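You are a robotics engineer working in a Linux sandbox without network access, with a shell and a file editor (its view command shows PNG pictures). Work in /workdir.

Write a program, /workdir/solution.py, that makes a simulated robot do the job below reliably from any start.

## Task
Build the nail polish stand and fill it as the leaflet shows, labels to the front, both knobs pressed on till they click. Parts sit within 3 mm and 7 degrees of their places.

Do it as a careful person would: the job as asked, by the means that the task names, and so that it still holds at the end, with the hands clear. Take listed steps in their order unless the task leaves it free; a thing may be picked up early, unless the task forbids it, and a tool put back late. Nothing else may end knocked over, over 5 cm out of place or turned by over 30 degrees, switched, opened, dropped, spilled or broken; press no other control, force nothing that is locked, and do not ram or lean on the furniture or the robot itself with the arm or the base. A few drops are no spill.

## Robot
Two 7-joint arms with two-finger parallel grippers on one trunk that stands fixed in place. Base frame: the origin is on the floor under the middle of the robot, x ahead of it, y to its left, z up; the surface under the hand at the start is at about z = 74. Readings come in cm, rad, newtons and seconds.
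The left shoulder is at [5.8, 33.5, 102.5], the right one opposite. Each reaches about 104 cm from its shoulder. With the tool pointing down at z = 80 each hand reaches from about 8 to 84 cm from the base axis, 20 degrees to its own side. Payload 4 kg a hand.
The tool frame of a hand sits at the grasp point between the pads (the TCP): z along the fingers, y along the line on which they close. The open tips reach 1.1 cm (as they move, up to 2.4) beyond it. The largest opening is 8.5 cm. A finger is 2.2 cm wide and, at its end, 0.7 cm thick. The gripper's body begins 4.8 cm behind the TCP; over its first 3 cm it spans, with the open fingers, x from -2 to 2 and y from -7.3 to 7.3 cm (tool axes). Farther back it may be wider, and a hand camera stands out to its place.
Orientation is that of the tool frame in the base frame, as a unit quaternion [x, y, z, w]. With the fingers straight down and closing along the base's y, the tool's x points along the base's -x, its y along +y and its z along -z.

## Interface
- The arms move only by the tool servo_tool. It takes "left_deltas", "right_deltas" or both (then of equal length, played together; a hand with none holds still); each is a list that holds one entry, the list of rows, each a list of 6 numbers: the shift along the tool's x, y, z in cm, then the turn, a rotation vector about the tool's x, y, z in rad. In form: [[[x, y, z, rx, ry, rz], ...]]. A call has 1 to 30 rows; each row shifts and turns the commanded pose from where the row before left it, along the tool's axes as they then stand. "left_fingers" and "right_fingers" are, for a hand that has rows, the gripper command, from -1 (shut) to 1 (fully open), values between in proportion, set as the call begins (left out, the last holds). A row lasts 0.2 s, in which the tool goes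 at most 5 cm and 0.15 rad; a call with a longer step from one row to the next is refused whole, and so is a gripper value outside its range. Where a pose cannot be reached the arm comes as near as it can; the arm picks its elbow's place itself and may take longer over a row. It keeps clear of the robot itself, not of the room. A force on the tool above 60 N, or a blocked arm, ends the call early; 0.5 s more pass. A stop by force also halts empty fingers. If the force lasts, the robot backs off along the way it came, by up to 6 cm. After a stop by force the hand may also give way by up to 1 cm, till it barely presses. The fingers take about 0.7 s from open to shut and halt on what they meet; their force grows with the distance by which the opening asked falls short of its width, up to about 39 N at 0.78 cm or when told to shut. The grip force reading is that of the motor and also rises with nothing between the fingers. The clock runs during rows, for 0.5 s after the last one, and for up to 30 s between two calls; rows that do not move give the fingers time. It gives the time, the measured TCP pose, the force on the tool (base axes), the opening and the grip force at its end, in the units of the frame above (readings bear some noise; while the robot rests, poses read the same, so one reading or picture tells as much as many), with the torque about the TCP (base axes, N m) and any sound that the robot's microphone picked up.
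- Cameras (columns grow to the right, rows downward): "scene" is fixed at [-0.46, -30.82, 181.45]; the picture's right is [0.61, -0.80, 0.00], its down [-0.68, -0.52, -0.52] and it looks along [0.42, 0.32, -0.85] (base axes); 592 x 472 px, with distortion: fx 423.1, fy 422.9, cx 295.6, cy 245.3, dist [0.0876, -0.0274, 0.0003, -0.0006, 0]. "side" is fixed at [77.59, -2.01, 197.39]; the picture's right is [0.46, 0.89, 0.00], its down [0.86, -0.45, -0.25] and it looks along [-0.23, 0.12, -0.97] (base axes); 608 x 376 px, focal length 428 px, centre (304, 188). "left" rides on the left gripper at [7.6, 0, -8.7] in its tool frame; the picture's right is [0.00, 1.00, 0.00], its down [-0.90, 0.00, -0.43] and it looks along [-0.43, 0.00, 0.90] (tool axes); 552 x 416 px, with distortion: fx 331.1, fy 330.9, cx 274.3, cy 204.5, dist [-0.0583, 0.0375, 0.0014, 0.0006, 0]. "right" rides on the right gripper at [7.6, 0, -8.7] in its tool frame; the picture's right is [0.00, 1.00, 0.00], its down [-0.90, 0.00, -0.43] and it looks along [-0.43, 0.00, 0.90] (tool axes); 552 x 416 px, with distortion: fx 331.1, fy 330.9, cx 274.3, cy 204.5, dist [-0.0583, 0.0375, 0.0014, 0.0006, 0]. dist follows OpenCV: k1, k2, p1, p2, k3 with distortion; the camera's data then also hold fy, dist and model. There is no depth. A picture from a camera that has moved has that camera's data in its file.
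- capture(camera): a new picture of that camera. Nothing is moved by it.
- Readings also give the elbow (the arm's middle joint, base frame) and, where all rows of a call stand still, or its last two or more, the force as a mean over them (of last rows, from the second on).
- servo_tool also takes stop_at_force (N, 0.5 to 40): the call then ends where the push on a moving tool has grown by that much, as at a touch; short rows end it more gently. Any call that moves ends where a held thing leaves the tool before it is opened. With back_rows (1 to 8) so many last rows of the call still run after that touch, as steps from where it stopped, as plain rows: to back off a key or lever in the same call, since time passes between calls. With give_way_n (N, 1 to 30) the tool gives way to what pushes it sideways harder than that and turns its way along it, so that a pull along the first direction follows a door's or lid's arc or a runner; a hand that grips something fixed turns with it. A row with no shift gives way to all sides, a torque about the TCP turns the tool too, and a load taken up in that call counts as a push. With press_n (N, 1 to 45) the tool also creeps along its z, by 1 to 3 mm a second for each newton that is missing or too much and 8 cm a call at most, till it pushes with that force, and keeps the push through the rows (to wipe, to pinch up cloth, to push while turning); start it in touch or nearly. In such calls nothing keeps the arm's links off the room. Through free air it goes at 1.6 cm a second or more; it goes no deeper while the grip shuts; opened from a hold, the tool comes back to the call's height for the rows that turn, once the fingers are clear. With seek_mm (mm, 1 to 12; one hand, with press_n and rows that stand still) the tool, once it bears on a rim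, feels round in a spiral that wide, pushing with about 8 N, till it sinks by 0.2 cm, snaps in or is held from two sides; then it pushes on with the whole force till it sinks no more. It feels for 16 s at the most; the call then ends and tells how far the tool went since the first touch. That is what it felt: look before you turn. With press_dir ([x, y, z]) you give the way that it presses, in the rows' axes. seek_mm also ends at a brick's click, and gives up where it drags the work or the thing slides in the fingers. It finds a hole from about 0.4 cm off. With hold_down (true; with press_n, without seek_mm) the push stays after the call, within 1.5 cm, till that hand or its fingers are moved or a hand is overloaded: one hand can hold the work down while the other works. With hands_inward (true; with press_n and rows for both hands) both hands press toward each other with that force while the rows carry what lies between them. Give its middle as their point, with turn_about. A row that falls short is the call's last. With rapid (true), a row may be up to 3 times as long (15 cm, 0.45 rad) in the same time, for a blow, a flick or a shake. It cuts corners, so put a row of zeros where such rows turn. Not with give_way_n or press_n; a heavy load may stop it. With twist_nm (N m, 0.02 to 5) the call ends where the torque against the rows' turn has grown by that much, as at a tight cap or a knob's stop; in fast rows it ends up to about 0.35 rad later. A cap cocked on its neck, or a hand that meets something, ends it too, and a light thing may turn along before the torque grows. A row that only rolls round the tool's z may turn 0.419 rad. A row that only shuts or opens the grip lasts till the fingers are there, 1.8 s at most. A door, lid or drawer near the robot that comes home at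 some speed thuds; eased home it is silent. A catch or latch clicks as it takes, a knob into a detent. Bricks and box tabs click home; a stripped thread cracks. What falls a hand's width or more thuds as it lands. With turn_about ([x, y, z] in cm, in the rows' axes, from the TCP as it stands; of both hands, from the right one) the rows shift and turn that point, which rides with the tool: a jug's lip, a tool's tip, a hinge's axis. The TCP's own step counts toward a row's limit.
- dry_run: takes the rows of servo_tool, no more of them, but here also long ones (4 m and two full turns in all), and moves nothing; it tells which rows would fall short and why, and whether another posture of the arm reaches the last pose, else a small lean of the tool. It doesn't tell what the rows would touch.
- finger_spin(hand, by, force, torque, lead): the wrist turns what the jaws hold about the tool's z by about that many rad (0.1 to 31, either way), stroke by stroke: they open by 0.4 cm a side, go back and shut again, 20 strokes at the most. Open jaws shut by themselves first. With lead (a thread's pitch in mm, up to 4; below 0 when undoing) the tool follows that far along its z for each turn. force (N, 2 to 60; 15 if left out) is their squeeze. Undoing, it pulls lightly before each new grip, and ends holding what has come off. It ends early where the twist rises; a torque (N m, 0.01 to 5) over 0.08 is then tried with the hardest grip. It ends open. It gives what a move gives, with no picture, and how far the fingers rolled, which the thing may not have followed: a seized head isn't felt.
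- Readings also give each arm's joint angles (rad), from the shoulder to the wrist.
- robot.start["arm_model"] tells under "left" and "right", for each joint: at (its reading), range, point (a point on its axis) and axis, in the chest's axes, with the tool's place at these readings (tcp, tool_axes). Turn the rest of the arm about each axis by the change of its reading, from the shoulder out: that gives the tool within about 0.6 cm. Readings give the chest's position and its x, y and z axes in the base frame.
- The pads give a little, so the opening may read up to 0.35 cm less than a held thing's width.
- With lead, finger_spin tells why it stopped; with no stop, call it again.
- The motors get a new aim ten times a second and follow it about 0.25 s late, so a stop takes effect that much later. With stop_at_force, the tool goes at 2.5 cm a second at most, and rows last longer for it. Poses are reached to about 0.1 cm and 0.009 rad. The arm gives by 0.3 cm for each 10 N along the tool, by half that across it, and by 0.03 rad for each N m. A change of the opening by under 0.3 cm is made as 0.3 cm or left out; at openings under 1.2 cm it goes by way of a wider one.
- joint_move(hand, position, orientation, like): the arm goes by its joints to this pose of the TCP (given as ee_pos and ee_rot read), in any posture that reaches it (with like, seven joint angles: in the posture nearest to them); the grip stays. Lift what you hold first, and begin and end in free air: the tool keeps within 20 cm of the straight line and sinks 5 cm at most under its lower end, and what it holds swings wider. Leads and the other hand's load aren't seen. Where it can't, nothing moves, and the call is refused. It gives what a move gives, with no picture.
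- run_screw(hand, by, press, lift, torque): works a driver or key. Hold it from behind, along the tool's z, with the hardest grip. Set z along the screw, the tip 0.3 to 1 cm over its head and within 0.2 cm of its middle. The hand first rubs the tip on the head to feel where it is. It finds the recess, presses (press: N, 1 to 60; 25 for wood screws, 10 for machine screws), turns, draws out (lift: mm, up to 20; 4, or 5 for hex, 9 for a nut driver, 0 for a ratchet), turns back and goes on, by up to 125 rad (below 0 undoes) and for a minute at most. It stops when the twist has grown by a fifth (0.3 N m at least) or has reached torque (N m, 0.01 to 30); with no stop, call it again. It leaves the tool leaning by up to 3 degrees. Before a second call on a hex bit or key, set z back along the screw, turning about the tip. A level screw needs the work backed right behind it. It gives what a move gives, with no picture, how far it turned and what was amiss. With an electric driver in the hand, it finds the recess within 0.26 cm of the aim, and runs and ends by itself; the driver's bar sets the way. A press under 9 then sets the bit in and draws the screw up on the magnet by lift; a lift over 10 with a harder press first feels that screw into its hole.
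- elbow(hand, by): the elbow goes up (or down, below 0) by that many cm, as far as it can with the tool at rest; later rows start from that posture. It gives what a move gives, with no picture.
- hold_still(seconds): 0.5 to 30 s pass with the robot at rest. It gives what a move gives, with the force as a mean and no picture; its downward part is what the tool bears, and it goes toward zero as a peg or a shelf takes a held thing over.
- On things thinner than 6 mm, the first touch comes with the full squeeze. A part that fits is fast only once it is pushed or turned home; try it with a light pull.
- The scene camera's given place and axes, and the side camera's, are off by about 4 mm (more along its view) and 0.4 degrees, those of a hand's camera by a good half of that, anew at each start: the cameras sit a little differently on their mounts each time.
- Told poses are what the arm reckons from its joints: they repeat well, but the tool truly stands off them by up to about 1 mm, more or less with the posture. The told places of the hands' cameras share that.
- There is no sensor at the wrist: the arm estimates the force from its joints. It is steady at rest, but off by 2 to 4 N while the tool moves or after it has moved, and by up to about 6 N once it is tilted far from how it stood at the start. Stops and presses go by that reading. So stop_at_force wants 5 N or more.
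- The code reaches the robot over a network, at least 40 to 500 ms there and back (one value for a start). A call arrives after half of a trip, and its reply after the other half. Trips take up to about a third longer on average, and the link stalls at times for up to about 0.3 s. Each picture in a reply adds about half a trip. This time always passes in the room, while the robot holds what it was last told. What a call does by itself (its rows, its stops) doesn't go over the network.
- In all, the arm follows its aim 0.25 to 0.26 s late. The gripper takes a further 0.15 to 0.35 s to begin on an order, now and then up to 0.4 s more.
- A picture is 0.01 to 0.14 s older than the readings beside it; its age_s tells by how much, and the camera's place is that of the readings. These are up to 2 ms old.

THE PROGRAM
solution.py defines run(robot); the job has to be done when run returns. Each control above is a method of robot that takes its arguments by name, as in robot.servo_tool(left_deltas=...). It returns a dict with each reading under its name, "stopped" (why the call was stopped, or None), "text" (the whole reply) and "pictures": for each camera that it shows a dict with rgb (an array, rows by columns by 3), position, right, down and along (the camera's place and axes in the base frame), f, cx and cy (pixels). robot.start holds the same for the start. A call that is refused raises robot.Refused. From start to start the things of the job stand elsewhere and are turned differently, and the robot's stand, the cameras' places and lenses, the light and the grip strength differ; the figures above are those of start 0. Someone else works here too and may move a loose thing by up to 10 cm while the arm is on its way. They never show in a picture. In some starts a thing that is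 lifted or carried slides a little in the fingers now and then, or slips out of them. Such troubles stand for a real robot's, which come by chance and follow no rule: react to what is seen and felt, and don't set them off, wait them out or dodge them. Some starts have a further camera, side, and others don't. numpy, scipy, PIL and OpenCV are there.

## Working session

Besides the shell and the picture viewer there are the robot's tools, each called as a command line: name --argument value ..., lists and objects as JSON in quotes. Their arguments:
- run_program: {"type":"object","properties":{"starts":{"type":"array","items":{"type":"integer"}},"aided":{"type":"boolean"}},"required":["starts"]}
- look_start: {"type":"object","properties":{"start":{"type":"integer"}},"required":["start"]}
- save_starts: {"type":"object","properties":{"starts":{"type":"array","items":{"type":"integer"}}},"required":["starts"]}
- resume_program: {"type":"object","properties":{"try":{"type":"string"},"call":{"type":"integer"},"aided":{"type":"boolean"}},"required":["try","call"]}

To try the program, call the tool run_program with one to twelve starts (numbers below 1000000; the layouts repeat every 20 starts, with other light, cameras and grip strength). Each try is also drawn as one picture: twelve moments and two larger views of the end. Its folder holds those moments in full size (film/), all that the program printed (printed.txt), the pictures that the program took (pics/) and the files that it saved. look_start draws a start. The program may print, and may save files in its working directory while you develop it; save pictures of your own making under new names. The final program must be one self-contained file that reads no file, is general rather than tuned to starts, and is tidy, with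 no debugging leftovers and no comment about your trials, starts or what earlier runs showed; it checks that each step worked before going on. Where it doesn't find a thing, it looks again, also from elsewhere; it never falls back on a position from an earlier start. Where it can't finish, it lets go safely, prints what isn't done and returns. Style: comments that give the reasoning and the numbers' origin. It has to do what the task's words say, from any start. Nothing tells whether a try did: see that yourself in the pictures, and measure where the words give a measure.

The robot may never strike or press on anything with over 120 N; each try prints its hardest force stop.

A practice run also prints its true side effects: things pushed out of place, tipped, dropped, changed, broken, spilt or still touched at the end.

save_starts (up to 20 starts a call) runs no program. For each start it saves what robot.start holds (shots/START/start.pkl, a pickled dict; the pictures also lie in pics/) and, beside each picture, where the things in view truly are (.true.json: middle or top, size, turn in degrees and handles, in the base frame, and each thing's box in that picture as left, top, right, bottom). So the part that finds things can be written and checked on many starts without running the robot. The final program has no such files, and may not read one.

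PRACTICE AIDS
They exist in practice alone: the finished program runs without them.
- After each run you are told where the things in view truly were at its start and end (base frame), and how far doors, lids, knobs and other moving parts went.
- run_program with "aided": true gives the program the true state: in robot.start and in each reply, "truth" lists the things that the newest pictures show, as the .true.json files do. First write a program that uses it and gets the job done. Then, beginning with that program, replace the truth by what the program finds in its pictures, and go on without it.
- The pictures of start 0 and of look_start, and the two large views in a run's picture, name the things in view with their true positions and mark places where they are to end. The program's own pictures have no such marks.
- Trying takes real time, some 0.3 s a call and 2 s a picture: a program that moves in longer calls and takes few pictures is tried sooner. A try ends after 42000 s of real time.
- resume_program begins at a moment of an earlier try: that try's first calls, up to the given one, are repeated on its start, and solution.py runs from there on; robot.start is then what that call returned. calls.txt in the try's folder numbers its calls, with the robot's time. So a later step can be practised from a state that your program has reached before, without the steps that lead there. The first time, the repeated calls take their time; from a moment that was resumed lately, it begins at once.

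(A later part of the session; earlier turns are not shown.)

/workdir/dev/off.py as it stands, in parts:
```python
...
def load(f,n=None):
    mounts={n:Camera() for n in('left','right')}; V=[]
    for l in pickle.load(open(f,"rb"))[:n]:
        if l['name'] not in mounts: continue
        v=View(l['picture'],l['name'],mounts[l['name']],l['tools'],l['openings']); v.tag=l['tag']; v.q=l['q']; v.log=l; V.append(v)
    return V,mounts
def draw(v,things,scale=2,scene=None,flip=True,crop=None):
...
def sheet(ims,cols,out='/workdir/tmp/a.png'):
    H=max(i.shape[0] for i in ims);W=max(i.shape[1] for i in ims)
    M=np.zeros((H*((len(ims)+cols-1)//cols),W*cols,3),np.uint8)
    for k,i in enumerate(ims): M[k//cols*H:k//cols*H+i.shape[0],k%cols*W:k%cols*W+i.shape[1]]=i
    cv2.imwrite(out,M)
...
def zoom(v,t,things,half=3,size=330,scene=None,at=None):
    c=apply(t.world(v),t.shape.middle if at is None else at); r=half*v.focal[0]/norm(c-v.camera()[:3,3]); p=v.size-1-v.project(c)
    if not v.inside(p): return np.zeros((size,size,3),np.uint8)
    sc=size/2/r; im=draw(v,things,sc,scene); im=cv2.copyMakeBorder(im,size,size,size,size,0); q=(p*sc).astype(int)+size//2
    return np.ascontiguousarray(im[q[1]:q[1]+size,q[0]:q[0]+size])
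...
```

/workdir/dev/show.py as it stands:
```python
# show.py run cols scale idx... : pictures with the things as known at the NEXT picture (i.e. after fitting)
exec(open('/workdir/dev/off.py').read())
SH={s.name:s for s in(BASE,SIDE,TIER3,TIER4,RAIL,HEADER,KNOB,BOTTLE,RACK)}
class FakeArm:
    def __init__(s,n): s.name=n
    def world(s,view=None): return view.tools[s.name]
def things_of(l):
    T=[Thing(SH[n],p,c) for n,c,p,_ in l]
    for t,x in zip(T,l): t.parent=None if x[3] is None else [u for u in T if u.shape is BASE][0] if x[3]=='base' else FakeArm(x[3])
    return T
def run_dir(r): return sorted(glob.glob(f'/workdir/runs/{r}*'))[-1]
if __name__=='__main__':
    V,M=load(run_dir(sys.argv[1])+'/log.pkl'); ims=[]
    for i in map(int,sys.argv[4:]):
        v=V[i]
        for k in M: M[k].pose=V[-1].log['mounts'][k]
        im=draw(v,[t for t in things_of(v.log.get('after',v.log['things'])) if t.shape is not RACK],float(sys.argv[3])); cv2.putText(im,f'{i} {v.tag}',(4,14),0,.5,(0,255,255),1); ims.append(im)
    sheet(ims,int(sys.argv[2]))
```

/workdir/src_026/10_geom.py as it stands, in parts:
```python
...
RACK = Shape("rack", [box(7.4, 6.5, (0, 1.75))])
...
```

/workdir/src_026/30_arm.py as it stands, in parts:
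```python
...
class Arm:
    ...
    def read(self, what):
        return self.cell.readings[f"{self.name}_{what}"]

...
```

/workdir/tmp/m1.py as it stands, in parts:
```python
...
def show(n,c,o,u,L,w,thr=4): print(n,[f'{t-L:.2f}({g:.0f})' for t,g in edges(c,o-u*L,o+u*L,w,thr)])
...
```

View /workdir/tmp/a.png

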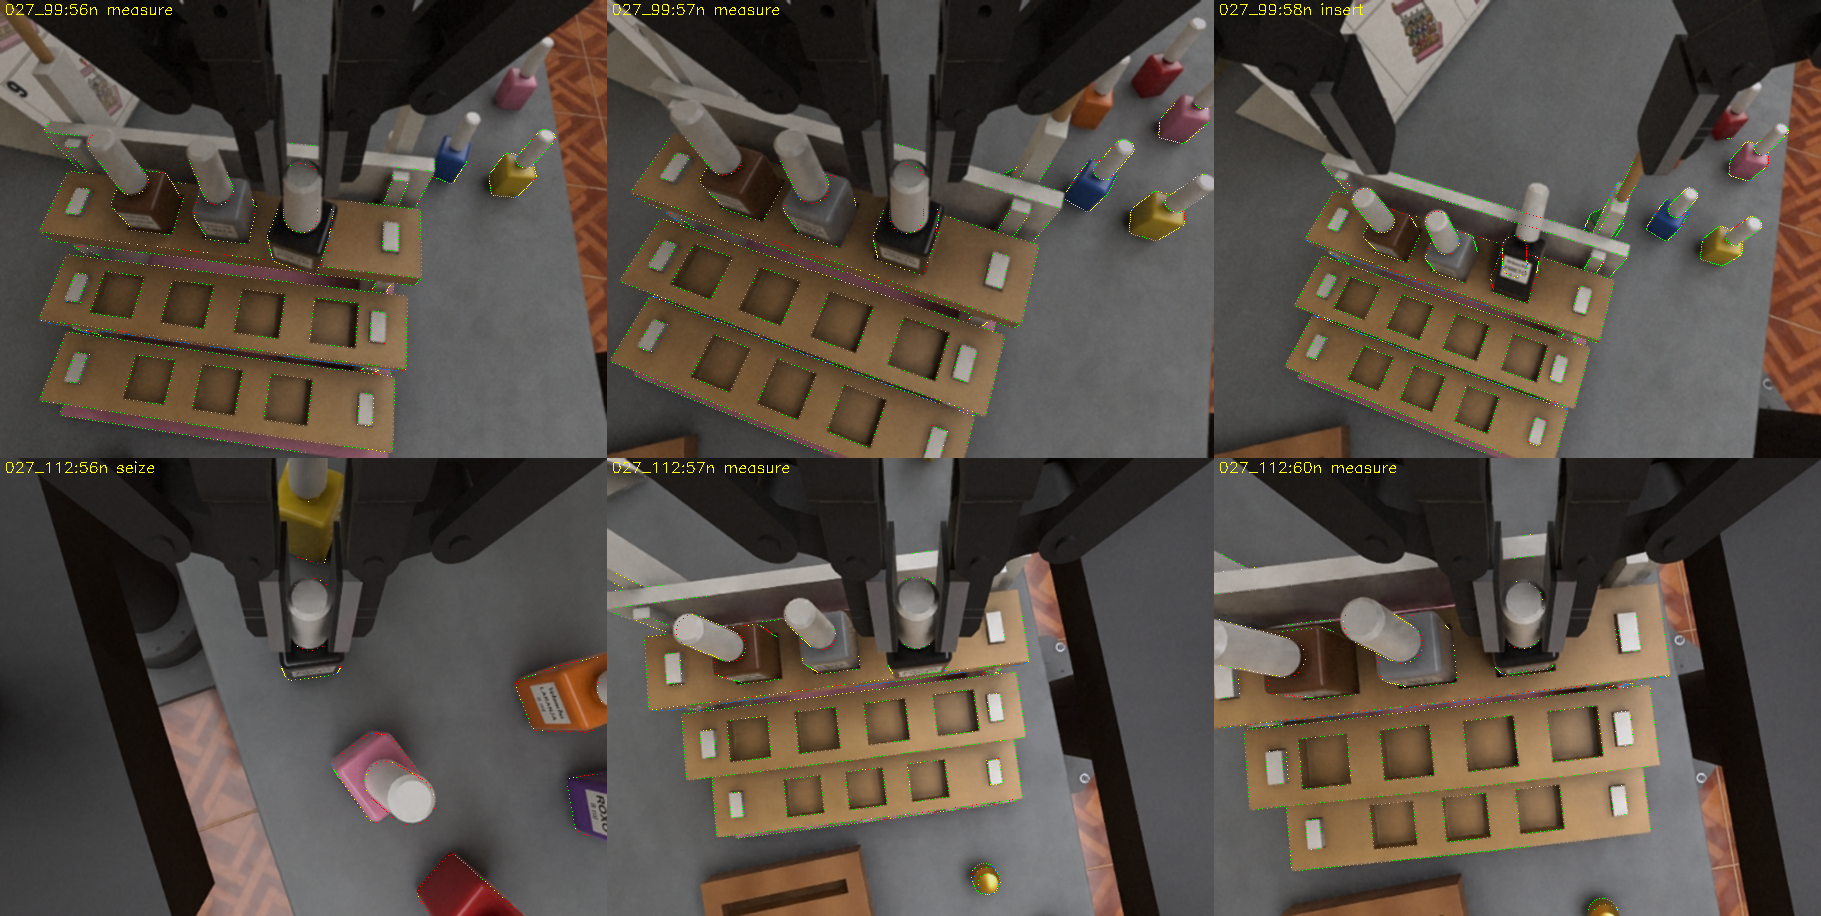

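```bash
cd /workdir && cat dev/show2.py; cat dev/fallen.py | head -80; ls runs/027_start99/pics | sed -n 100,130p
```

```text
# show2.py cols scale run:idx ... : overlay with the things as known at the NEXT picture if 'n' is appended
exec(open('/workdir/dev/show.py').read().split("if __name__")[0])
C={}; ims=[]
for a in sys.argv[3:]:
    r,i=a.split(':'); nxt=i.endswith('n'); raw=i.endswith('r'); i=int(i.rstrip('nr'))
    if r not in C: C[r]=load(run_dir(r.replace('_','_start'))+'/log.pkl')
    V,M=C[r]
    for k in M: M[k].pose=V[-1].log['mounts'][k]
    im=draw(V[i],[] if raw else [t for t in things_of(V[i+nxt].log['things']) if t.shape is not RACK],float(sys.argv[2])); cv2.putText(im,f'{a} {V[i].tag}',(4,14),0,.5,(0,255,255),1); ims.append(im)
sheet(ims,int(sys.argv[1]))
# offline: the state before the last survey of a run + that survey
exec(open('/workdir/dev/stock.py').read().split("if __name__=='__main__':\n  for")[0])
def scene_of(r,first=None):
    d=run_dir(r.replace('_','_start')); j=stocked(d); j.laid=[Thing(t.shape,t.pose) for t in j.things]
    L=pickle.load(open(d+'/log.pkl','rb')); L=L[first:first+14] if first else L[-14:]
    j.mounts={n:Camera() for n in('left','right')}; V=[]
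    for l in L:
        v=View(l['picture'],l['name'],j.mounts[l['name']],l['tools'],l['openings']); v.log=l; V.append(v)
    for k in j.mounts: j.mounts[k].pose=L[0]['mounts'][k]
    j.things=things_of([x for x in L[0]['things'] if x[3] in(None,'base')]); j.base=j.things[0]; j.rack=[t for t in j.things if t.shape is RACK][0]
    for t in j.things:
        if t.parent is not None: min(j.seats,key=lambda s:norm(s.pose[:3,3]-t.pose[:3,3])).thing=t
    return j,V
def state_at(r,i):
    d=run_dir(r.replace('_','_start')); l=pickle.load(open(d+'/log.pkl','rb'))[i]; j=Job(R); f=pickle.load(open(d+'/first.pkl','rb')); j.__dict__.update(f); j.laid_out=Delaunay(j.laid_out)
    j.things=things_of([x for x in l['things'] if x[3] in(None,'base')]); j.base=j.things[0]; j.rack=[t for t in j.things if t.shape is RACK][0]
    for k in j.mounts: j.mounts[k].pose=l['mounts'][k]
    for t in j.things:
        if t.parent is not None: min(j.seats,key=lambda s:norm(s.pose[:3,3]-t.pose[:3,3])).thing=t
    for a in j.arms: a.aim=a.rest; a.heading=a.course(a.rest,0)[3]
    return j
def views_at(j,r,idx):
    L=pickle.load(open(run_dir(r.replace('_','_start'))+'/log.pkl','rb'))
    return [View(L[i]['picture'],L[i]['name'],j.mounts[L[i]['name']],L[i]['tools'],L[i]['openings']) for i in idx]
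250_right.png
254_right.json
254_right.png
258_right.json
258_right.png
263_right.json
263_right.png
266_right.json
266_right.png
271_right.json
271_right.png
276_right.json
276_right.png
279_right.json
279_right.png
283_right.json
283_right.png
286_right.json
286_right.png
292_right.json
292_right.png
296_right.json
296_right.png
299_right.json
299_right.png
303_right.json
303_right.png
306_right.json
306_right.png
312_right.json
312_right.png
```

```bash
cd /workdir && cat src/20_vision.py
```

```text
# ---------------------------------------------------------------- pictures

# A hand camera's right, down and along as columns, in the tool's axes.
CAMERA_AXES = turn(-np.arcsin(0.4303) * Y) @ turn(90 * DEG * Z)


class Correction:
    """A small unknown pose: how a camera sits on its mount, or a tool off its told pose."""

    def __init__(self):
        self.pose = np.eye(4)


class Camera(Correction):
    """A hand camera: its seat on the mount, and the colour in which it shows the grey table."""

    grey = None

    def balance(self, colours):
        """Takes the grey from colours on the table. The cast stays, the exposure follows the scene."""
        hues = unit(colours)
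        if self.grey is None:
            self.grey = colours[np.argmax((norm(hues[:, None] - hues[::8]) < 0.015).sum(1))]
        bare = colours[norm(hues - unit(self.grey)) < 0.03]
        if len(bare) > 150:
            self.grey = np.percentile(bare, 55, axis=0)
        return (100 / self.grey).astype(np.float32)


def sample(image, pixels):
    """The image's values at pixels of any shape, interpolated."""
    flat = np.zeros((-(-pixels[..., 0].size // 512) * 512 + 512, 2), np.float32)
    flat[:pixels[..., 0].size] = pixels.reshape(-1, 2)
    values = cv2.remap(image, flat.reshape(-1, 512, 2), None, cv2.INTER_LINEAR,
                       borderMode=cv2.BORDER_REPLICATE)
    values = values.reshape(len(flat), -1)[:pixels[..., 0].size]
    return values.reshape(pixels.shape[:-1] + image.shape[2:])


def rays_hit(points, eye, boxes, grow):
    """Which of the lines from the points to the eye pass through a box."""
    slope = 1 / (eye - points + 1e-9)
    near, far = 0.0, 1.0
    for k in range(3):
        a = (boxes[:, 0, k, None] - grow - points[:, k]) * slope[:, k]
        b = (boxes[:, 1, k, None] + grow - points[:, k]) * slope[:, k]
        near, far = np.maximum(near, np.minimum(a, b)), np.minimum(far, np.maximum(a, b))
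    return (near < far).any(0)


# Red, green and blue in percent of the table's grey: of the parts' tops and of the bottles' bodies.
COLOURS = {"white": (190, 185, 177), "rose": (184, 120, 138), "wood": (152, 119, 78),
           "red": (110, 30, 32), "orange": (155, 75, 24), "yellow": (143, 116, 33), "green": (48, 95, 57),
           "blue": (45, 66, 111), "purple": (73, 48, 97), "pink": (141, 84, 98), "brown": (72, 47, 35),
           "grey": (91, 91, 91), "black": (34, 34, 34)}

# The colour by which a shape is sought; a bottle is sought by its cap.
PAINT = {BASE: "rose", HEADER: "rose", SIDE: "white", RAIL: "white", BOTTLE: "white",
         TIER3: "wood", TIER4: "wood", PLANK: "wood", RACK: "wood", KNOB: "gold"}


def polish_gap(rgb, colour):
    """How far colours lie from that of a polish; a face may be twice as bright in light as in shade."""
    ratios = np.log((rgb + 5) / np.add(COLOURS[colour], 5))
    return norm(ratios - 0.72 * ratios.mean(-1, keepdims=True))


def has_colour(rgb, colour):
    if colour == "gold":    # it gleams, so only its hue counts: 0.42 to 0.55, against 0.27 for wood
        return (rgb[..., 1] - rgb[..., 2] > 0.38 * rgb[..., 0]) & (rgb[..., 0] > np.maximum(rgb[..., 1], 50) - 5)
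    if colour == "black":   # the stand's shade leaves the table half its brightness
        return rgb.max(-1) < 50
    if colour not in PAINT.values():
        return polish_gap(rgb, colour) < 0.35
    # Bright cameras clip at 165.
    shades = np.minimum(np.outer((0.76, 0.87, 0.98, 1.09, 1.2), COLOURS[colour]), 165)
    return norm(np.minimum(rgb, 165)[..., None, :] - shades.astype(np.float32)).min(-1) < 18


class View:
    """One picture, with its camera and the hands' poses at that moment."""

    def __init__(self, picture, name, mount, tools, openings):
        self.name, self.mount, self.sway = name, mount, Correction()
        self.tools, self.openings = dict(tools), openings
        self.rgb = cv2.GaussianBlur(np.asarray(picture["rgb"], np.float32), (0, 0), 0.6)
        self.size = np.array(self.rgb.shape[1::-1])
        self.focal = np.array([picture["f"], picture.get("fy", picture["f"])])
        # The told centre counts from the picture's corner, not from the first pixel's middle.
        self.centre = np.array([picture["cx"], picture["cy"]]) - 0.5
        self.dist = np.array(picture.get("dist", np.zeros(5)), float)
        axes = np.array([picture[k] for k in ("right", "down", "along")], float).T
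        self.told = shift(picture["position"]) @ turn(Rotation.from_matrix(axes).as_rotvec())
        # The camera's axes are told with one digit more than the tool's.
        self.tools[name] = self.told @ CAMERA_AXES.T
        self.tools[name][:3, 3] = tools[name][:3, 3]
        self.hand = np.concatenate([finger_boxes(openings[name]), [box(3.8, 3.8, (-8.5, -6.5))]])
        self.rgb *= mount.balance(self.colours(grid(np.arange(28, 68), np.arange(-55, 55), [TABLE])))
        self.masks = {}

    def camera(self):
        return self.told @ self.sway.pose @ self.mount.pose

    def project(self, points):
        q = apply(inv(self.camera()), points)
        depth = np.maximum(q[..., 2], 0.01)
        x, y = np.clip(q[..., 0] / depth, -1.6, 1.6), np.clip(q[..., 1] / depth, -1.6, 1.6)
        k1, k2, p1, p2, k3 = self.dist
        r = x * x + y * y
        radial = 1 + r * (k1 + r * (k2 + r * k3))
        return np.stack([x * radial + 2 * p1 * x * y + p2 * (r + 2 * x * x),
                         y * radial + 2 * p2 * x * y + p1 * (r + 2 * y * y)], -1) * self.focal + self.centre

    def on_level(self, pixels, z):
        """Where the pixels' rays meet the level z."""
        plain = (np.reshape(pixels, (-1, 1, 2)) - self.centre) / self.focal
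        plain = cv2.undistortPoints(plain, np.eye(3), self.dist)[:, 0]
        camera = self.camera()
        rays = np.c_[plain, np.ones(len(plain))] @ camera[:3, :3].T
        return camera[:3, 3] + rays * (z - camera[2, 3]) / np.minimum(rays[:, 2:], -1e-3)

    def inside(self, pixels, border=4):
        return ((pixels >= border) & (pixels < self.size - 1 - border)).all(-1)

    def hidden(self, points, things=()):
        """Which points lie behind the fingers or behind one of the things."""
        eye = self.camera()[:3, 3]
        screens = [(t.world(self), t.shape.boxes, 0.08) for t in things]
        screens.append((self.tools[self.name], self.hand, 0.2))
        out = np.zeros(len(points), bool)
        for pose, boxes, grow in screens:
            local, local_eye = apply(inv(pose), points), apply(inv(pose), eye)
            whole = np.array([[boxes[:, 0].min(0), boxes[:, 1].max(0)]])
            near = ~out & rays_hit(local, local_eye, whole, grow)
            if near.any():
                out[near] = rays_hit(local[near], local_eye, boxes, grow)
        return out

    def colours(self, points, things=()):
        """The colours of those points that are in sight."""
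        pixels = self.project(points)
        return sample(self.rgb, pixels[self.inside(pixels) & ~self.hidden(points, things)])

    def mask(self, colour, known):
        """Two layers: where the picture has the colour, and where neither the hand nor a like thing is."""
        if colour not in self.masks:
            self.masks[colour] = has_colour(self.rgb, colour)
        things = [t for t in known if PAINT[t.shape] == colour or t.shape is BOTTLE]
        layers = np.dstack([self.masks[colour], np.ones(self.rgb.shape[:2])]).astype(np.float32)
        for pose, boxes in [(self.tools[self.name], self.hand)] + [(t.world(self), t.shape.boxes) for t in things]:
            for corners in boxes:
                pixels = self.project(apply(pose, grid(*corners.T + (-0.1, 0.1))))
                cv2.fillConvexPoly(layers, cv2.convexHull(pixels.round().astype(np.int32)), (0, 0))
        return layers

    def outline(self, thing, scene=()):
        """The thing's visible edges as short pieces in its own frame: middles, runs, and which are marks."""
        shape, pose = thing.shape, thing.world(self)
        eye = apply(inv(pose), self.camera()[:3, 3])
        pieces = shape.edges
        # Round bodies go from far to near, each covering the outlines behind it.
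        for body in sorted(shape.rounds, key=lambda b: -norm(b.mean(0) - eye)):
            pixels = self.project(apply(pose, body)).astype(np.float32)
            hull = cv2.convexHull(pixels, returnPoints=False)[:, 0]
            if len(hull) < 3:
                continue
            sides = unit(np.roll(pixels[hull], -1, 0) - pixels[hull])
            offset = self.project(apply(pose, pieces[:, :3]))[:, None] - pixels[hull]
            outside = (offset[..., 0] * sides[:, 1] - offset[..., 1] * sides[:, 0]).max(1) > 2
            loop = body[np.r_[hull, hull[0]]]
            along = np.r_[0, np.cumsum(norm(np.diff(loop, axis=0)))]
            marks = np.linspace(0, along[-1], int(along[-1] / 0.2) + 2)
            loop = np.stack([np.interp(marks, along, loop[:, k]) for k in range(3)], 1)
            pieces = np.vstack([pieces[outside], np.c_[(loop[1:] + loop[:-1]) / 2, np.diff(loop, axis=0)]])
        marks = shape.marks[thing.marked & ((unit(eye - shape.marks[:, :3]) * shape.marks[:, 6:]).sum(1) > 0.15)]
        pieces = np.c_[np.vstack([pieces, marks[:, :6]]), np.repeat((0, 1), (len(pieces), len(marks)))]
        pieces = pieces[self.inside(self.project(apply(pose, pieces[:, :3])))]
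        if len(shape.flat_boxes):
            start = pieces[:, :3] + 0.03 * unit(eye - pieces[:, :3])
            pieces = pieces[~rays_hit(start, eye, shape.flat_boxes, 1e-5)]
        pieces = pieces[~self.hidden(apply(pose, pieces[:, :3]), [t for t in scene if t is not thing])]
        return pieces[:, :3], pieces[:, 3:6], pieces[:, 6] > 0


# ---------------------------------------------------------------- fitting shapes to edges

FAINTEST_EDGE = 2.3     # percent of the table's grey a pixel; the cameras' grain stays below this
FOUND = 0.6             # share of an outline on edges; a wrong place gets up to a half by chance


class Match:
    """For each visible piece of a thing's outline, the picture's edges next to it."""

    def __init__(self, view, thing, scene, reach):
        self.view, self.thing = view, thing
        self.points, runs, is_mark = view.outline(thing, scene)
        pose = thing.world(view)
        self.pixels = view.project(apply(pose, self.points))
        run = view.project(apply(pose, self.points + 0.1 * runs)) - self.pixels
        along = unit(run)
        self.normal = along[:, ::-1] * (1, -1)
        # Pieces count by their length in the picture, up to the 5 px over which errors go together.
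        self.weight = np.minimum(10 * norm(run) / 5, 1.0)
        # An edge with a parallel one within the blur, or in the shade on the table, reads off.
        apart = self.pixels[None].astype(np.float32) - self.pixels[:, None].astype(np.float32)
        i, j = np.nonzero((np.abs(apart) < 5).all(-1))
        off_line = norm(np.cross(self.points[j] - self.points[i], unit(runs[i]))) > 0.25
        twin = (off_line & ~is_mark[j] & (np.abs((apart[i, j] * self.normal[i]).sum(1)) < 3.0)
                & (np.abs((along[i] * along[j]).sum(1)) > 0.9))
        self.weight[np.unique(i[twin])] *= 0.3
        depth = norm(apply(pose, self.points) - view.camera()[:3, 3])
        self.weight[np.unique(i[twin & (is_mark[i] | (depth[i] > depth[j] + 0.2))])] = 0
        self.weight[apply(pose, self.points)[:, 2] < TABLE + 0.3] *= 0.1

        offsets = span(reach + 1.5, 0.5)
        line = self.pixels[:, None] + offsets[:, None] * self.normal[:, None]
        colours = sample(view.rgb, np.array([line + k * along[:, None] for k in (-1.2, 0, 1.2)])).mean(0)
        slope = norm(colours[:, 2:] - colours[:, :-2]) / np.sqrt(3)
        before, here, after = slope[:, :-2], slope[:, 1:-1], slope[:, 2:]
        peak = (here >= before) & (here > after) & (here > FAINTEST_EDGE)
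        bend = np.minimum(before - 2 * here + after, -1e-6)
        self.edges = offsets[2:-2] + 0.25 * (before - after) / bend * peak
        self.strength = here * peak

    def misses(self, tolerance):
        """Each piece's distance from its likeliest edge (px), and the trust in that edge."""
        pixels = self.view.project(apply(self.thing.world(self.view), self.points))
        miss = self.edges - ((pixels - self.pixels) * self.normal).sum(1)[:, None]
        near = 1 / (1 + (miss / tolerance) ** 2)
        best = np.arange(len(miss)), np.argmax(np.sqrt(self.strength) * near, axis=1)
        strength = self.strength[best]
        return miss[best], near[best] ** 2 * strength / (strength + 6)

    def found(self):
        """How much of the outline lies on edges."""
        miss, trust = self.misses(1.0)
        return self.weight[(np.abs(miss) < 1.0) & (trust > 0)].sum()


def spread_about(frame, spread):
    """A spread of shifts and turns along a frame's axes, for the thing in which that frame lies."""
    return lever(-frame[:3, 3]) @ np.kron(np.eye(2), frame[:3, :3]) * spread


def fit(views, things, freedom, scene=(), reaches=(6, 3, 2), unseen=0.0):
    """Moves the poses named in freedom till the things' outlines lie on the pictures' edges.

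    freedom gives, for things and Corrections, the spread of their present pose as three
    shifts and three turns. Returns the share of the outlines that was found; for things that
    are hardly in sight it tends to unseen.
    """
    column = {node: 6 * i for i, node in enumerate(freedom)}
    first = [node.pose for node in freedom]
    spreads = [np.diag(s) if np.ndim(s) == 1 else s for s in freedom.values()]
    prior = linalg.block_diag(*[np.linalg.inv(s @ s.T + 1e-10 * np.eye(6)) for s in spreads])
    for reach in reaches:
        matches = [Match(v, t, scene, reach) for v in views for t in things]
        matches = [m for m in matches if len(m.points)]
        for tolerance in np.array([0.7, 0.5, 0.35, 0.3]) * reach if freedom else ():
            system = prior.copy()
            pull = -prior @ np.concatenate([step_between(a, n.pose) for a, n in zip(first, freedom)])
            for m in matches:
                view, thing = m.view, m.thing
                miss, trust = m.misses(tolerance)
                points = apply(thing.world(view), m.points)
                moved = view.project(points + 0.01 * np.r_[np.zeros((1, 3)), np.eye(3)][:, None])
                gain = ((moved[1:] - moved[0]) * m.normal).sum(-1).T / 0.01
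                chain = [(thing, thing.world(view), 1), (view.mount, view.camera(), -1),
                         (view.sway, view.camera(), -1)]
                if thing.parent in column:
                    chain.append((thing.parent, thing.parent.world(view), 1))
                slopes = np.zeros((len(points), len(prior)))
                for node, pose, sign in chain:
                    if node in column:
                        swing = np.cross(points - pose[:3, 3], gain)
                        slopes[:, column[node]:column[node] + 6] = sign * np.c_[gain @ pose[:3, :3],
                                                                                swing @ pose[:3, :3]]
                weight = m.weight * trust / max(0.3, tolerance / 2) ** 2
                system += slopes.T @ (slopes * weight[:, None])
                pull += slopes.T @ (miss * weight)
            step = np.linalg.solve(system, pull)
            for node, at in column.items():
                node.pose = node.pose @ step_pose(step[at:at + 6])
    little = things[0].shape.radius / 2
    return (sum(m.found() for m in matches) + unseen * little) / (sum(m.weight.sum() for m in matches) + little)


def best_fit(views, thing, guesses, spread, scene, riders=(), rate=float):
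    """Fits a thing, with what rides on it, from each guess and keeps the best; returns its rated share."""
    trials = []
    for guess in guesses:
        thing.pose = guess
        trials.append((rate(fit(views, [thing, *riders], {thing: spread}, scene, (9, 5, 3, 2))), thing.pose))
    share, thing.pose = max(trials, key=lambda t: t[0])
    return share
```

```bash
cd /workdir && cat src/50_stock.py
```

```text
# ---------------------------------------------------------------- taking stock

OVERHEAD = 107.0    # the TCP's height from which a hand camera sees half the table's depth

# Where the left hand looks from (x, y, heading, lean); the right one mirrors it. Opposite
# headings also show how the cameras sit on their mounts.
STATIONS = np.array([(48, 46, 20, -8), (48, 27, 0, -8), (48, 8, 0, -8), (46, 14, 90, -10),
                     (38, 8, 180, -10), (38, 27, 180, -10), (38, 46, 180, -10)])
DETOURS = ((0, 0, 0, 0), (7, -9, -15, 8), (-4, 9, 15, 0))       # from one survey to the next


class Surveyor(Cell):
    """Finds the stand and the parts, with the hand cameras alone: they see best and are always there."""

    def __init__(self, robot):
        super().__init__(robot)
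        self.seats = leaflet()
        self.base = self.rack = None
        self.lettering = None       # the header's, as it stood at first

    def fitted(self):
        return [s.thing for s in self.seats if s.thing]

    def frame(self):
        """The boards that are already in the stand."""
        return [t for t in self.fitted() if t.shape not in (BOTTLE, KNOB)]

    def loose(self):
        return [t for t in self.things if t.parent is None and t.shape not in (BASE, RACK)]

    def untidy(self):
        """The loose parts that aren't upright or that lie on the stand."""
        over_base = box(*BASE.high[:2], (0, 50))[None]
        return [t for t in self.loose()
                if t.pose[2, 2] < 0.9995 or within(apply(inv(self.base.pose), t.points()), over_base, -0.3).any()]

    def lacking(self):
        """Shape and colour of each part whose place isn't known."""
        wanted, known = [collections.Counter((a.shape, a.colour) for a in group) for group in (self.seats, self.things)]
        return list((wanted - known).elements())

    def make_way(self, arm):
        for other in self.arms:
            if other is not arm and norm(other.aim[:3, 3] - other.rest[:3, 3]) > 1:
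                other.travel(other.rest)

    def survey(self, detour):
        views = []
        for arm in self.arms:
            self.make_way(arm)
            for x, y, heading, lean in STATIONS + detour:
                arm.travel(tool_pose((x, y * arm.sign, OVERHEAD), heading * DEG * arm.sign, lean * DEG))
                views.append(self.look(arm))
        return views

    def take_stock(self):
        """Finds the stand and all other parts anew; while some are lacking, from other places too."""
        views = []
        for detour in DETOURS:
            views = self.survey(detour) + views
            if self.find_stand(views):
                if self.rack is None and not self.fitted():
                    self.find_laid_out(views)
                self.find_strays(views)
                note('STOCK', self.readings['clock'], len(self.things), [(s.name, c) for s, c in self.lacking()])
                # What is lacking may lie under what has fallen.
                if not self.lacking() or self.untidy() or detour is DETOURS[-1]:
                    return
        raise Trouble("the base is not to be seen")

    def calibrate(self, views, things, reaches):
        freedom = {t: on_a_level(t) for t in things}
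        freedom.update({v.sway: [0.03] * 3 + [0.0005] * 3 for v in views})
        if not self.fitted():
            freedom.update({v.mount: [0.3] * 3 + [0.006] * 3 for v in views})
        share = fit(views, things, freedom, self.things, reaches)
        note('calibrate', round(share, 2), *[sv(m.pose) for m in self.mounts.values()])

    def stand_guesses(self, views):
        """Poses for the base: where it was, and wherever one of the stand's boards seems to be."""
        if self.base:
            yield self.base.pose
        for board in [*self.frame()[::-1], Thing(BASE, np.eye(4))]:
            for _, pose in candidates(views, board.shape, resting(board.shape, TABLE + board.pose[2, 3]), [], True)[:3]:
                for spin in same_looks(board.shape):
                    # The bare base fits either way round: its front is taken to face the robot, or else the left.
                    back = self.base.pose[:3, 1] if self.fitted() else X - 0.6 * Y
                    if (pose @ spin)[:3, 1] @ back > 0:
                        yield pose @ spin @ inv(board.pose)

    def find_stand(self, views):
        base = self.base or Thing(BASE, None)
        trials = [(FOUND, base.pose)]
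        for guess in self.stand_guesses(views):
            base.pose = guess
            if self.base is None:
                # Broad parts can be found with the cameras as told, and then show how these really sit.
                planks = [Thing(PLANK, pose) for _, pose in candidates(views, PLANK, resting(PLANK), [], True)[:3]]
                self.calibrate(views, [base, *planks], (10, 6, 3))
            share = best_fit(views, base, [base.pose], on_a_level(base), [base, *self.fitted()], self.frame())
            note('stand', round(share, 2), base.pose[:3, 3])
            trials.append((share, base.pose))
            if share > 0.8:
                break
        share, base.pose = max(trials, key=lambda t: t[0])
        if share > FOUND:
            self.base = base
        return share > FOUND

    def in_place(self, views, seat):
        """Whether the pictures leave no reason to think that the seat's part has left it."""
        thing, before = seat.thing, seat.thing.pose
        share = fit(views, [thing], {thing: [0.1] * 3 + [0.02] * 3}, self.things, unseen=1.0)
        off = norm(apply(thing.pose, seat.joints) - apply(seat.pose, seat.joints)).max()
        note('  in place', seat, round(share, 2), round(off, 2))
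        thing.pose = before
        # A part that isn't down in its joint is off by the joint's depth, 0.9 cm or more.
        return share > 0.68 and off < 0.5 or seat.shape is KNOB     # a knob that has clicked is fast

    def find_laid_out(self, views):
        """Finds the parts as the kit is laid out: all upright, the white boards in their rack."""
        self.things = [self.base]

        def find(shapes, level=TABLE):
            count = sum(shape in shapes for shape, _ in self.lacking())
            ways = [(s, resting(s, level)) for s in shapes]
            found = sightings(views, ways, self.things, self.cards <= TABLE, count) if count else []
            self.things += found
            return found

        boards = find([HEADER]) + find([TIER3, TIER4])
        racked = find([SIDE], TABLE + 0.7) + find([RAIL], TABLE + 0.5)
        self.calibrate(views, [self.base, *boards, *racked], (4, 2, 2))
        if len(racked) == 3:
            middle = np.mean([t.pose[:3, 3] for t in racked], axis=0)
            self.rack = Thing(RACK, shift(*middle[:2], TABLE) @ turn(yaw_of(racked[0].pose) * Z))
            self.cards = cards_relief(views, self.things)
        self.things += [self.rack] * bool(self.rack)
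        names = [colour for _, colour in self.lacking() if colour]
        bottles = find([BOTTLE])
        if bottles:
            colours = np.array([polish_colour(nearest_views(views, b), b, self.things) for b in bottles])
            for name, i in zip(*linear_sum_assignment([polish_gap(colours, n) for n in names])):
                bottles[i].colour = names[name]
                self.face_label(views, bottles[i])
        find([KNOB])
        self.laid_out = Delaunay(np.vstack([t.points()[:, :2] for t in self.things]))
        if boards and boards[0].shape is HEADER:
            self.lettering = lettering(views, boards[0])

    def find_strays(self, views):
        """Finds the parts that are not where they were last known to be."""
        strays = self.find_lacking(views)
        # Only now is it known what these hide of the others.
        for seat in self.seats:
            if seat.thing and not self.in_place(views, seat):
                self.things.remove(seat.thing)
                seat.thing = None
        for thing in [t for t in self.loose() if t not in strays]:
            share = noted('  still', fit(nearest_views(views, thing), [thing], {thing: on_a_level(thing)}, self.things, unseen=1.0))
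            if share < FOUND or any(overlap(thing, stray) for stray in strays):
                self.things.remove(thing)
        for thing in strays + self.find_lacking(views):
            self.examine(thing, views)
        # What is half hidden from above may show from near by: the likeliest spot is worth a look.
        for shape, colour in self.lacking():
            points = probes(shape, colour)
            score, pose = swarm(shape, points, {c: votes(views, c, self.things, self.cards) for c in points})[0]
            note('suspect', shape.name, colour, score)
            if score > 0.2:
                self.things.append(Thing(shape, pose, colour))
                self.examine(self.things[-1], views)

    def find_lacking(self, views):
        found = []
        for shape, colour in sorted(self.lacking(), key=lambda part: -part[0].radius):
            found += self.find_anyhow(views, shape, colour)
        return found

    def evidence(self, views, thing):
        """Rates poses that look much alike."""
        evidence = edge_evidence(views, thing, self.things)
        if thing.shape is KNOB:
            evidence += 15 * hole_evidence(views, thing, self.things)
        if thing.shape is HEADER and self.lettering is not None:
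            evidence += 50 * noted('      letters', lettering(views, thing) @ self.lettering)
        return evidence

    def plausible(self, views, thing):
        if thing.shape is BOTTLE:
            polish = polish_colour(views, thing, self.things)
            if polish_gap(polish, thing.colour) > min(polish_gap(polish, name) for name in sum(ROWS, ())) + 0.05:
                return False
        # A loose part of another kind may have been pushed out of the way.
        firm = [self.base, *self.fitted(), *[t for t in self.loose() if t.shape is thing.shape is not BOTTLE]]
        return thing.middle()[2] > TABLE and not any(overlap(thing, t) for t in firm)

    def find_anyhow(self, views, shape, colour, hints=()):
        """Seeks a part in whatever pose; returns it in a list, which is empty if it isn't found."""
        points, rated = probes(shape, colour), []
        volumes = {c: votes(views, c, self.things, self.cards) for c in points}
        for attempt in range(4):
            guesses = distinct(shape, swarm(shape, points, volumes))
            for score, pose in guesses + [(0.5, hint) for hint in hints if attempt == 0]:
                thing = Thing(shape, pose, colour)
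                near = nearest_views(views, thing)
                if len(near) < 2:
                    continue
                best_fit(near, thing, [pose @ t for t in look_alikes(shape)], anyhow(shape), self.things,
                         rate=lambda _: self.evidence(near, thing))
                share = fit(near, [thing], {thing: anyhow(shape)}, self.things)
                note('   ', thing, round(score, 2), round(share, 2), thing.middle(), thing.pose[2, :3], len(near))
                # From afar a knob's outline is too small to tell; its colour is its own.
                if (score > 0.5 or share > 0.85 if shape is KNOB else share > 0.7) and self.plausible(near, thing):
                    rated.append((share + score / 2, thing))
            if rated:
                self.things.append(max(rated, key=lambda r: r[0])[1])
                return self.things[-1:]
            if not guesses:
                break
            # The next swarm is kept off the place that misled this one.
            for cell in ((apply(guesses[0][1], shape.skin) - ROOM_CORNER) / VOXEL).round().astype(int):
                volumes[PAINT[shape]][tuple(slice(max(c - 3, 0), max(c + 4, 0)) for c in cell)] = 0
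        return []

    def examine(self, stray, far_views=()):
        """Finds a stray part again from near by, with its colour and which way round it lies."""
        note('AROUND', stray, stray.middle())
        views = (self.look_around(stray) + nearest_views(far_views, stray))[:5]
        self.things.remove(stray)
        for thing in self.find_anyhow(views, stray.shape, stray.colour, [stray.pose]):
            tilt = np.cross(Z, thing.pose[2, :3])
            if thing.pose[2, 2] > 0 and norm(tilt * thing.shape.levers) < 0.3:      # within the fit's error
                thing.pose = thing.pose @ thing.shape.turned(tilt)
            if thing.shape is BOTTLE:
                self.face_label(views, thing)
            note('FALLEN', thing, thing.middle(), thing.pose[2, :3])
            self.claim_seat(thing)

    def claim_seat(self, thing):
        """Counts a part as fitted if it has dropped into its own place."""
        for seat, spin in itertools.product(self.seats, same_looks(thing.shape)):
            if (seat.thing, thing.parent, seat.shape, seat.colour) == (None, None, thing.shape, thing.colour):
                off = norm(apply(self.base.world() @ seat.pose @ spin, seat.shape.skin) - thing.points())
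                if off.max() < 0.4 and seat.shape is not KNOB and all(s.thing for s in seat.bearers):
                    seat.thing, thing.pose, thing.parent = thing, seat.actual(), self.base

    def look_around(self, thing):
        """Up to five pictures of a thing from all round, each as near and as slanting as the hand can take it."""
        arm = self.left if thing.middle()[1] > 0 else self.right
        self.make_way(arm)
        stops, relief = [], self.relief(1.2)
        for heading in np.arange(0, 360, 36) * DEG * arm.sign:
            poses = [tool_pose(thing.middle(), heading, lean * DEG) @ shift(0.25 * far - 7.6, 0, 8.7 - far)
                     for lean in (30, 15, 0) for far in 1.5 * thing.shape.radius + np.arange(15, 30, 3)]
            stops += [p for p in poses if arm.strain(p) < 0.93 and relief.lack(apply(p, arm.points())) < -1.2][:1]
        views = []
        for pose in stops[::1 + (len(stops) > 5)]:
            if arm.in_reach(arm.route(pose)):
                arm.travel(pose)
                views.append(self.look(arm))
        return views

    def face_label(self, views, bottle):
        """Turns the bottle's frame so that its front is the face most likely to bear the label.

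        Returns whether the label is sure to be on the face that was the front before.
        """
        others = [t for t in self.things if t is not bottle]
        faces = [Thing(BOTTLE, bottle.pose @ turn(a * DEG * Z), bottle.colour) for a in (0, 90, 180, 270)]
        bottle.labels += [label_evidence(views, face, others) for face in faces]
        note('faces', bottle.colour, bottle.labels)
        # Among faces not yet seen, the one toward the robot is the easiest to look at.
        best = np.argmax(bottle.labels + [0.1 * face.pose[0, 1] for face in faces])
        bottle.pose, bottle.labels = faces[best].pose, np.roll(bottle.labels, -best)
        bottle.marked = best == 0 and bottle.labels[0] > 0.7
        return bottle.marked

    def fit_stand(self, view):
        """Follows the stand, which slides easily, and the play of its boards."""
        freedom = {t: [0.02] * 3 + [0.002, 0.008 if t.shape is SIDE else 0.002, 0.002] for t in self.frame()}
        freedom[self.base] = [0.3, 0.3, 0.04, 0.001, 0.001, 0.03]
        before = {t: t.pose for t in freedom}
        share = fit([view], list(freedom), freedom, self.things)
        note('  stand', round(share, 2), sv(before[self.base], self.base.pose)[[0, 1, 2, 5]], 'lean', np.array([sv(s.pose, s.thing.pose)[4] for s in self.seats[:2] if s.thing]))
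        if share < 0.7:     # a stand that has slid along one of its axes still has half its edges in place
            for thing, pose in before.items():
                thing.pose = pose
            raise Trouble("the stand is not where it was")
```

```bash
cd /workdir && cat dev/show.py; cat > dev/zoom.py <<'E'
# zoom.py cols scale x0 y0 x1 y1 run:idx[n|r] ...
exec(open('/workdir/dev/show.py').read().split("if __name__")[0])
C={}; ims=[]; s=float(sys.argv[2]); x0,y0,x1,y1=[int(float(a)*s) for a in sys.argv[3:7]]
for a in sys.argv[7:]:
    r,i=a.split(':'); nxt=i.endswith('n'); raw=i.endswith('r'); i=int(i.rstrip('nr'))
    if r not in C: C[r]=load(run_dir(r.replace('_','_start'))+'/log.pkl')
    V,M=C[r]
    for k in M: M[k].pose=V[-1].log['mounts'][k]
    im=draw(V[i],[] if raw else [t for t in things_of(V[i+nxt].log['things']) if t.shape is not RACK],s)[y0:y1,x0:x1].copy(); cv2.putText(im,f'{a} {V[i].tag}',(4,14),0,.5,(0,255,255),1); ims.append(im)
sheet(ims,int(sys.argv[1]))
E
python3 dev/zoom.py 4 3 200 120 350 270 027_99:55r 027_99:56r 027_99:57r 027_99:58r 027_99:55n 027_99:56n 027_99:57n 027_99:58n; grep -n -B3 -A12 "^ *2[56][0-9]" runs/027_start99/calls.txt | sed -n 1,5p | cut -c1-200; grep -n capture runs/027_start99/calls.txt | sed -n 56,60p
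```

```text
# show.py run cols scale idx... : pictures with the things as known at the NEXT picture (i.e. after fitting)
exec(open('/workdir/dev/off.py').read())
SH={s.name:s for s in(BASE,SIDE,TIER3,TIER4,RAIL,HEADER,KNOB,BOTTLE,RACK)}
class FakeArm:
    def __init__(s,n): s.name=n
    def world(s,view=None): return view.tools[s.name]
def things_of(l):
    T=[Thing(SH[n],p,c) for n,c,p,_ in l]
    for t,x in zip(T,l): t.parent=None if x[3] is None else [u for u in T if u.shape is BASE][0] if x[3]=='base' else FakeArm(x[3])
    return T
def run_dir(r): return sorted(glob.glob(f'/workdir/runs/{r}*'))[-1]
if __name__=='__main__':
    V,M=load(run_dir(sys.argv[1])+'/log.pkl'); ims=[]
    for i in map(int,sys.argv[4:]):
        v=V[i]
        for k in M: M[k].pose=V[-1].log['mounts'][k]
        im=draw(v,[t for t in things_of(v.log.get('after',v.log['things'])) if t.shape is not RACK],float(sys.argv[3])); cv2.putText(im,f'{i} {v.tag}',(4,14),0,.5,(0,255,255),1); ims.append(im)
    sheet(ims,int(sys.argv[2]))
247-247 558.6 s servo_tool
248-248 562.4 s servo_tool
249-249 564.2 s servo_tool
250:250 564.7 s capture
251:251 566.8 s servo_tool
250:250 564.7 s capture
254:254 573.9 s capture
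257:257 580.0 s capture
261:261 587.1 s capture
264:264 593.4 s capture
```

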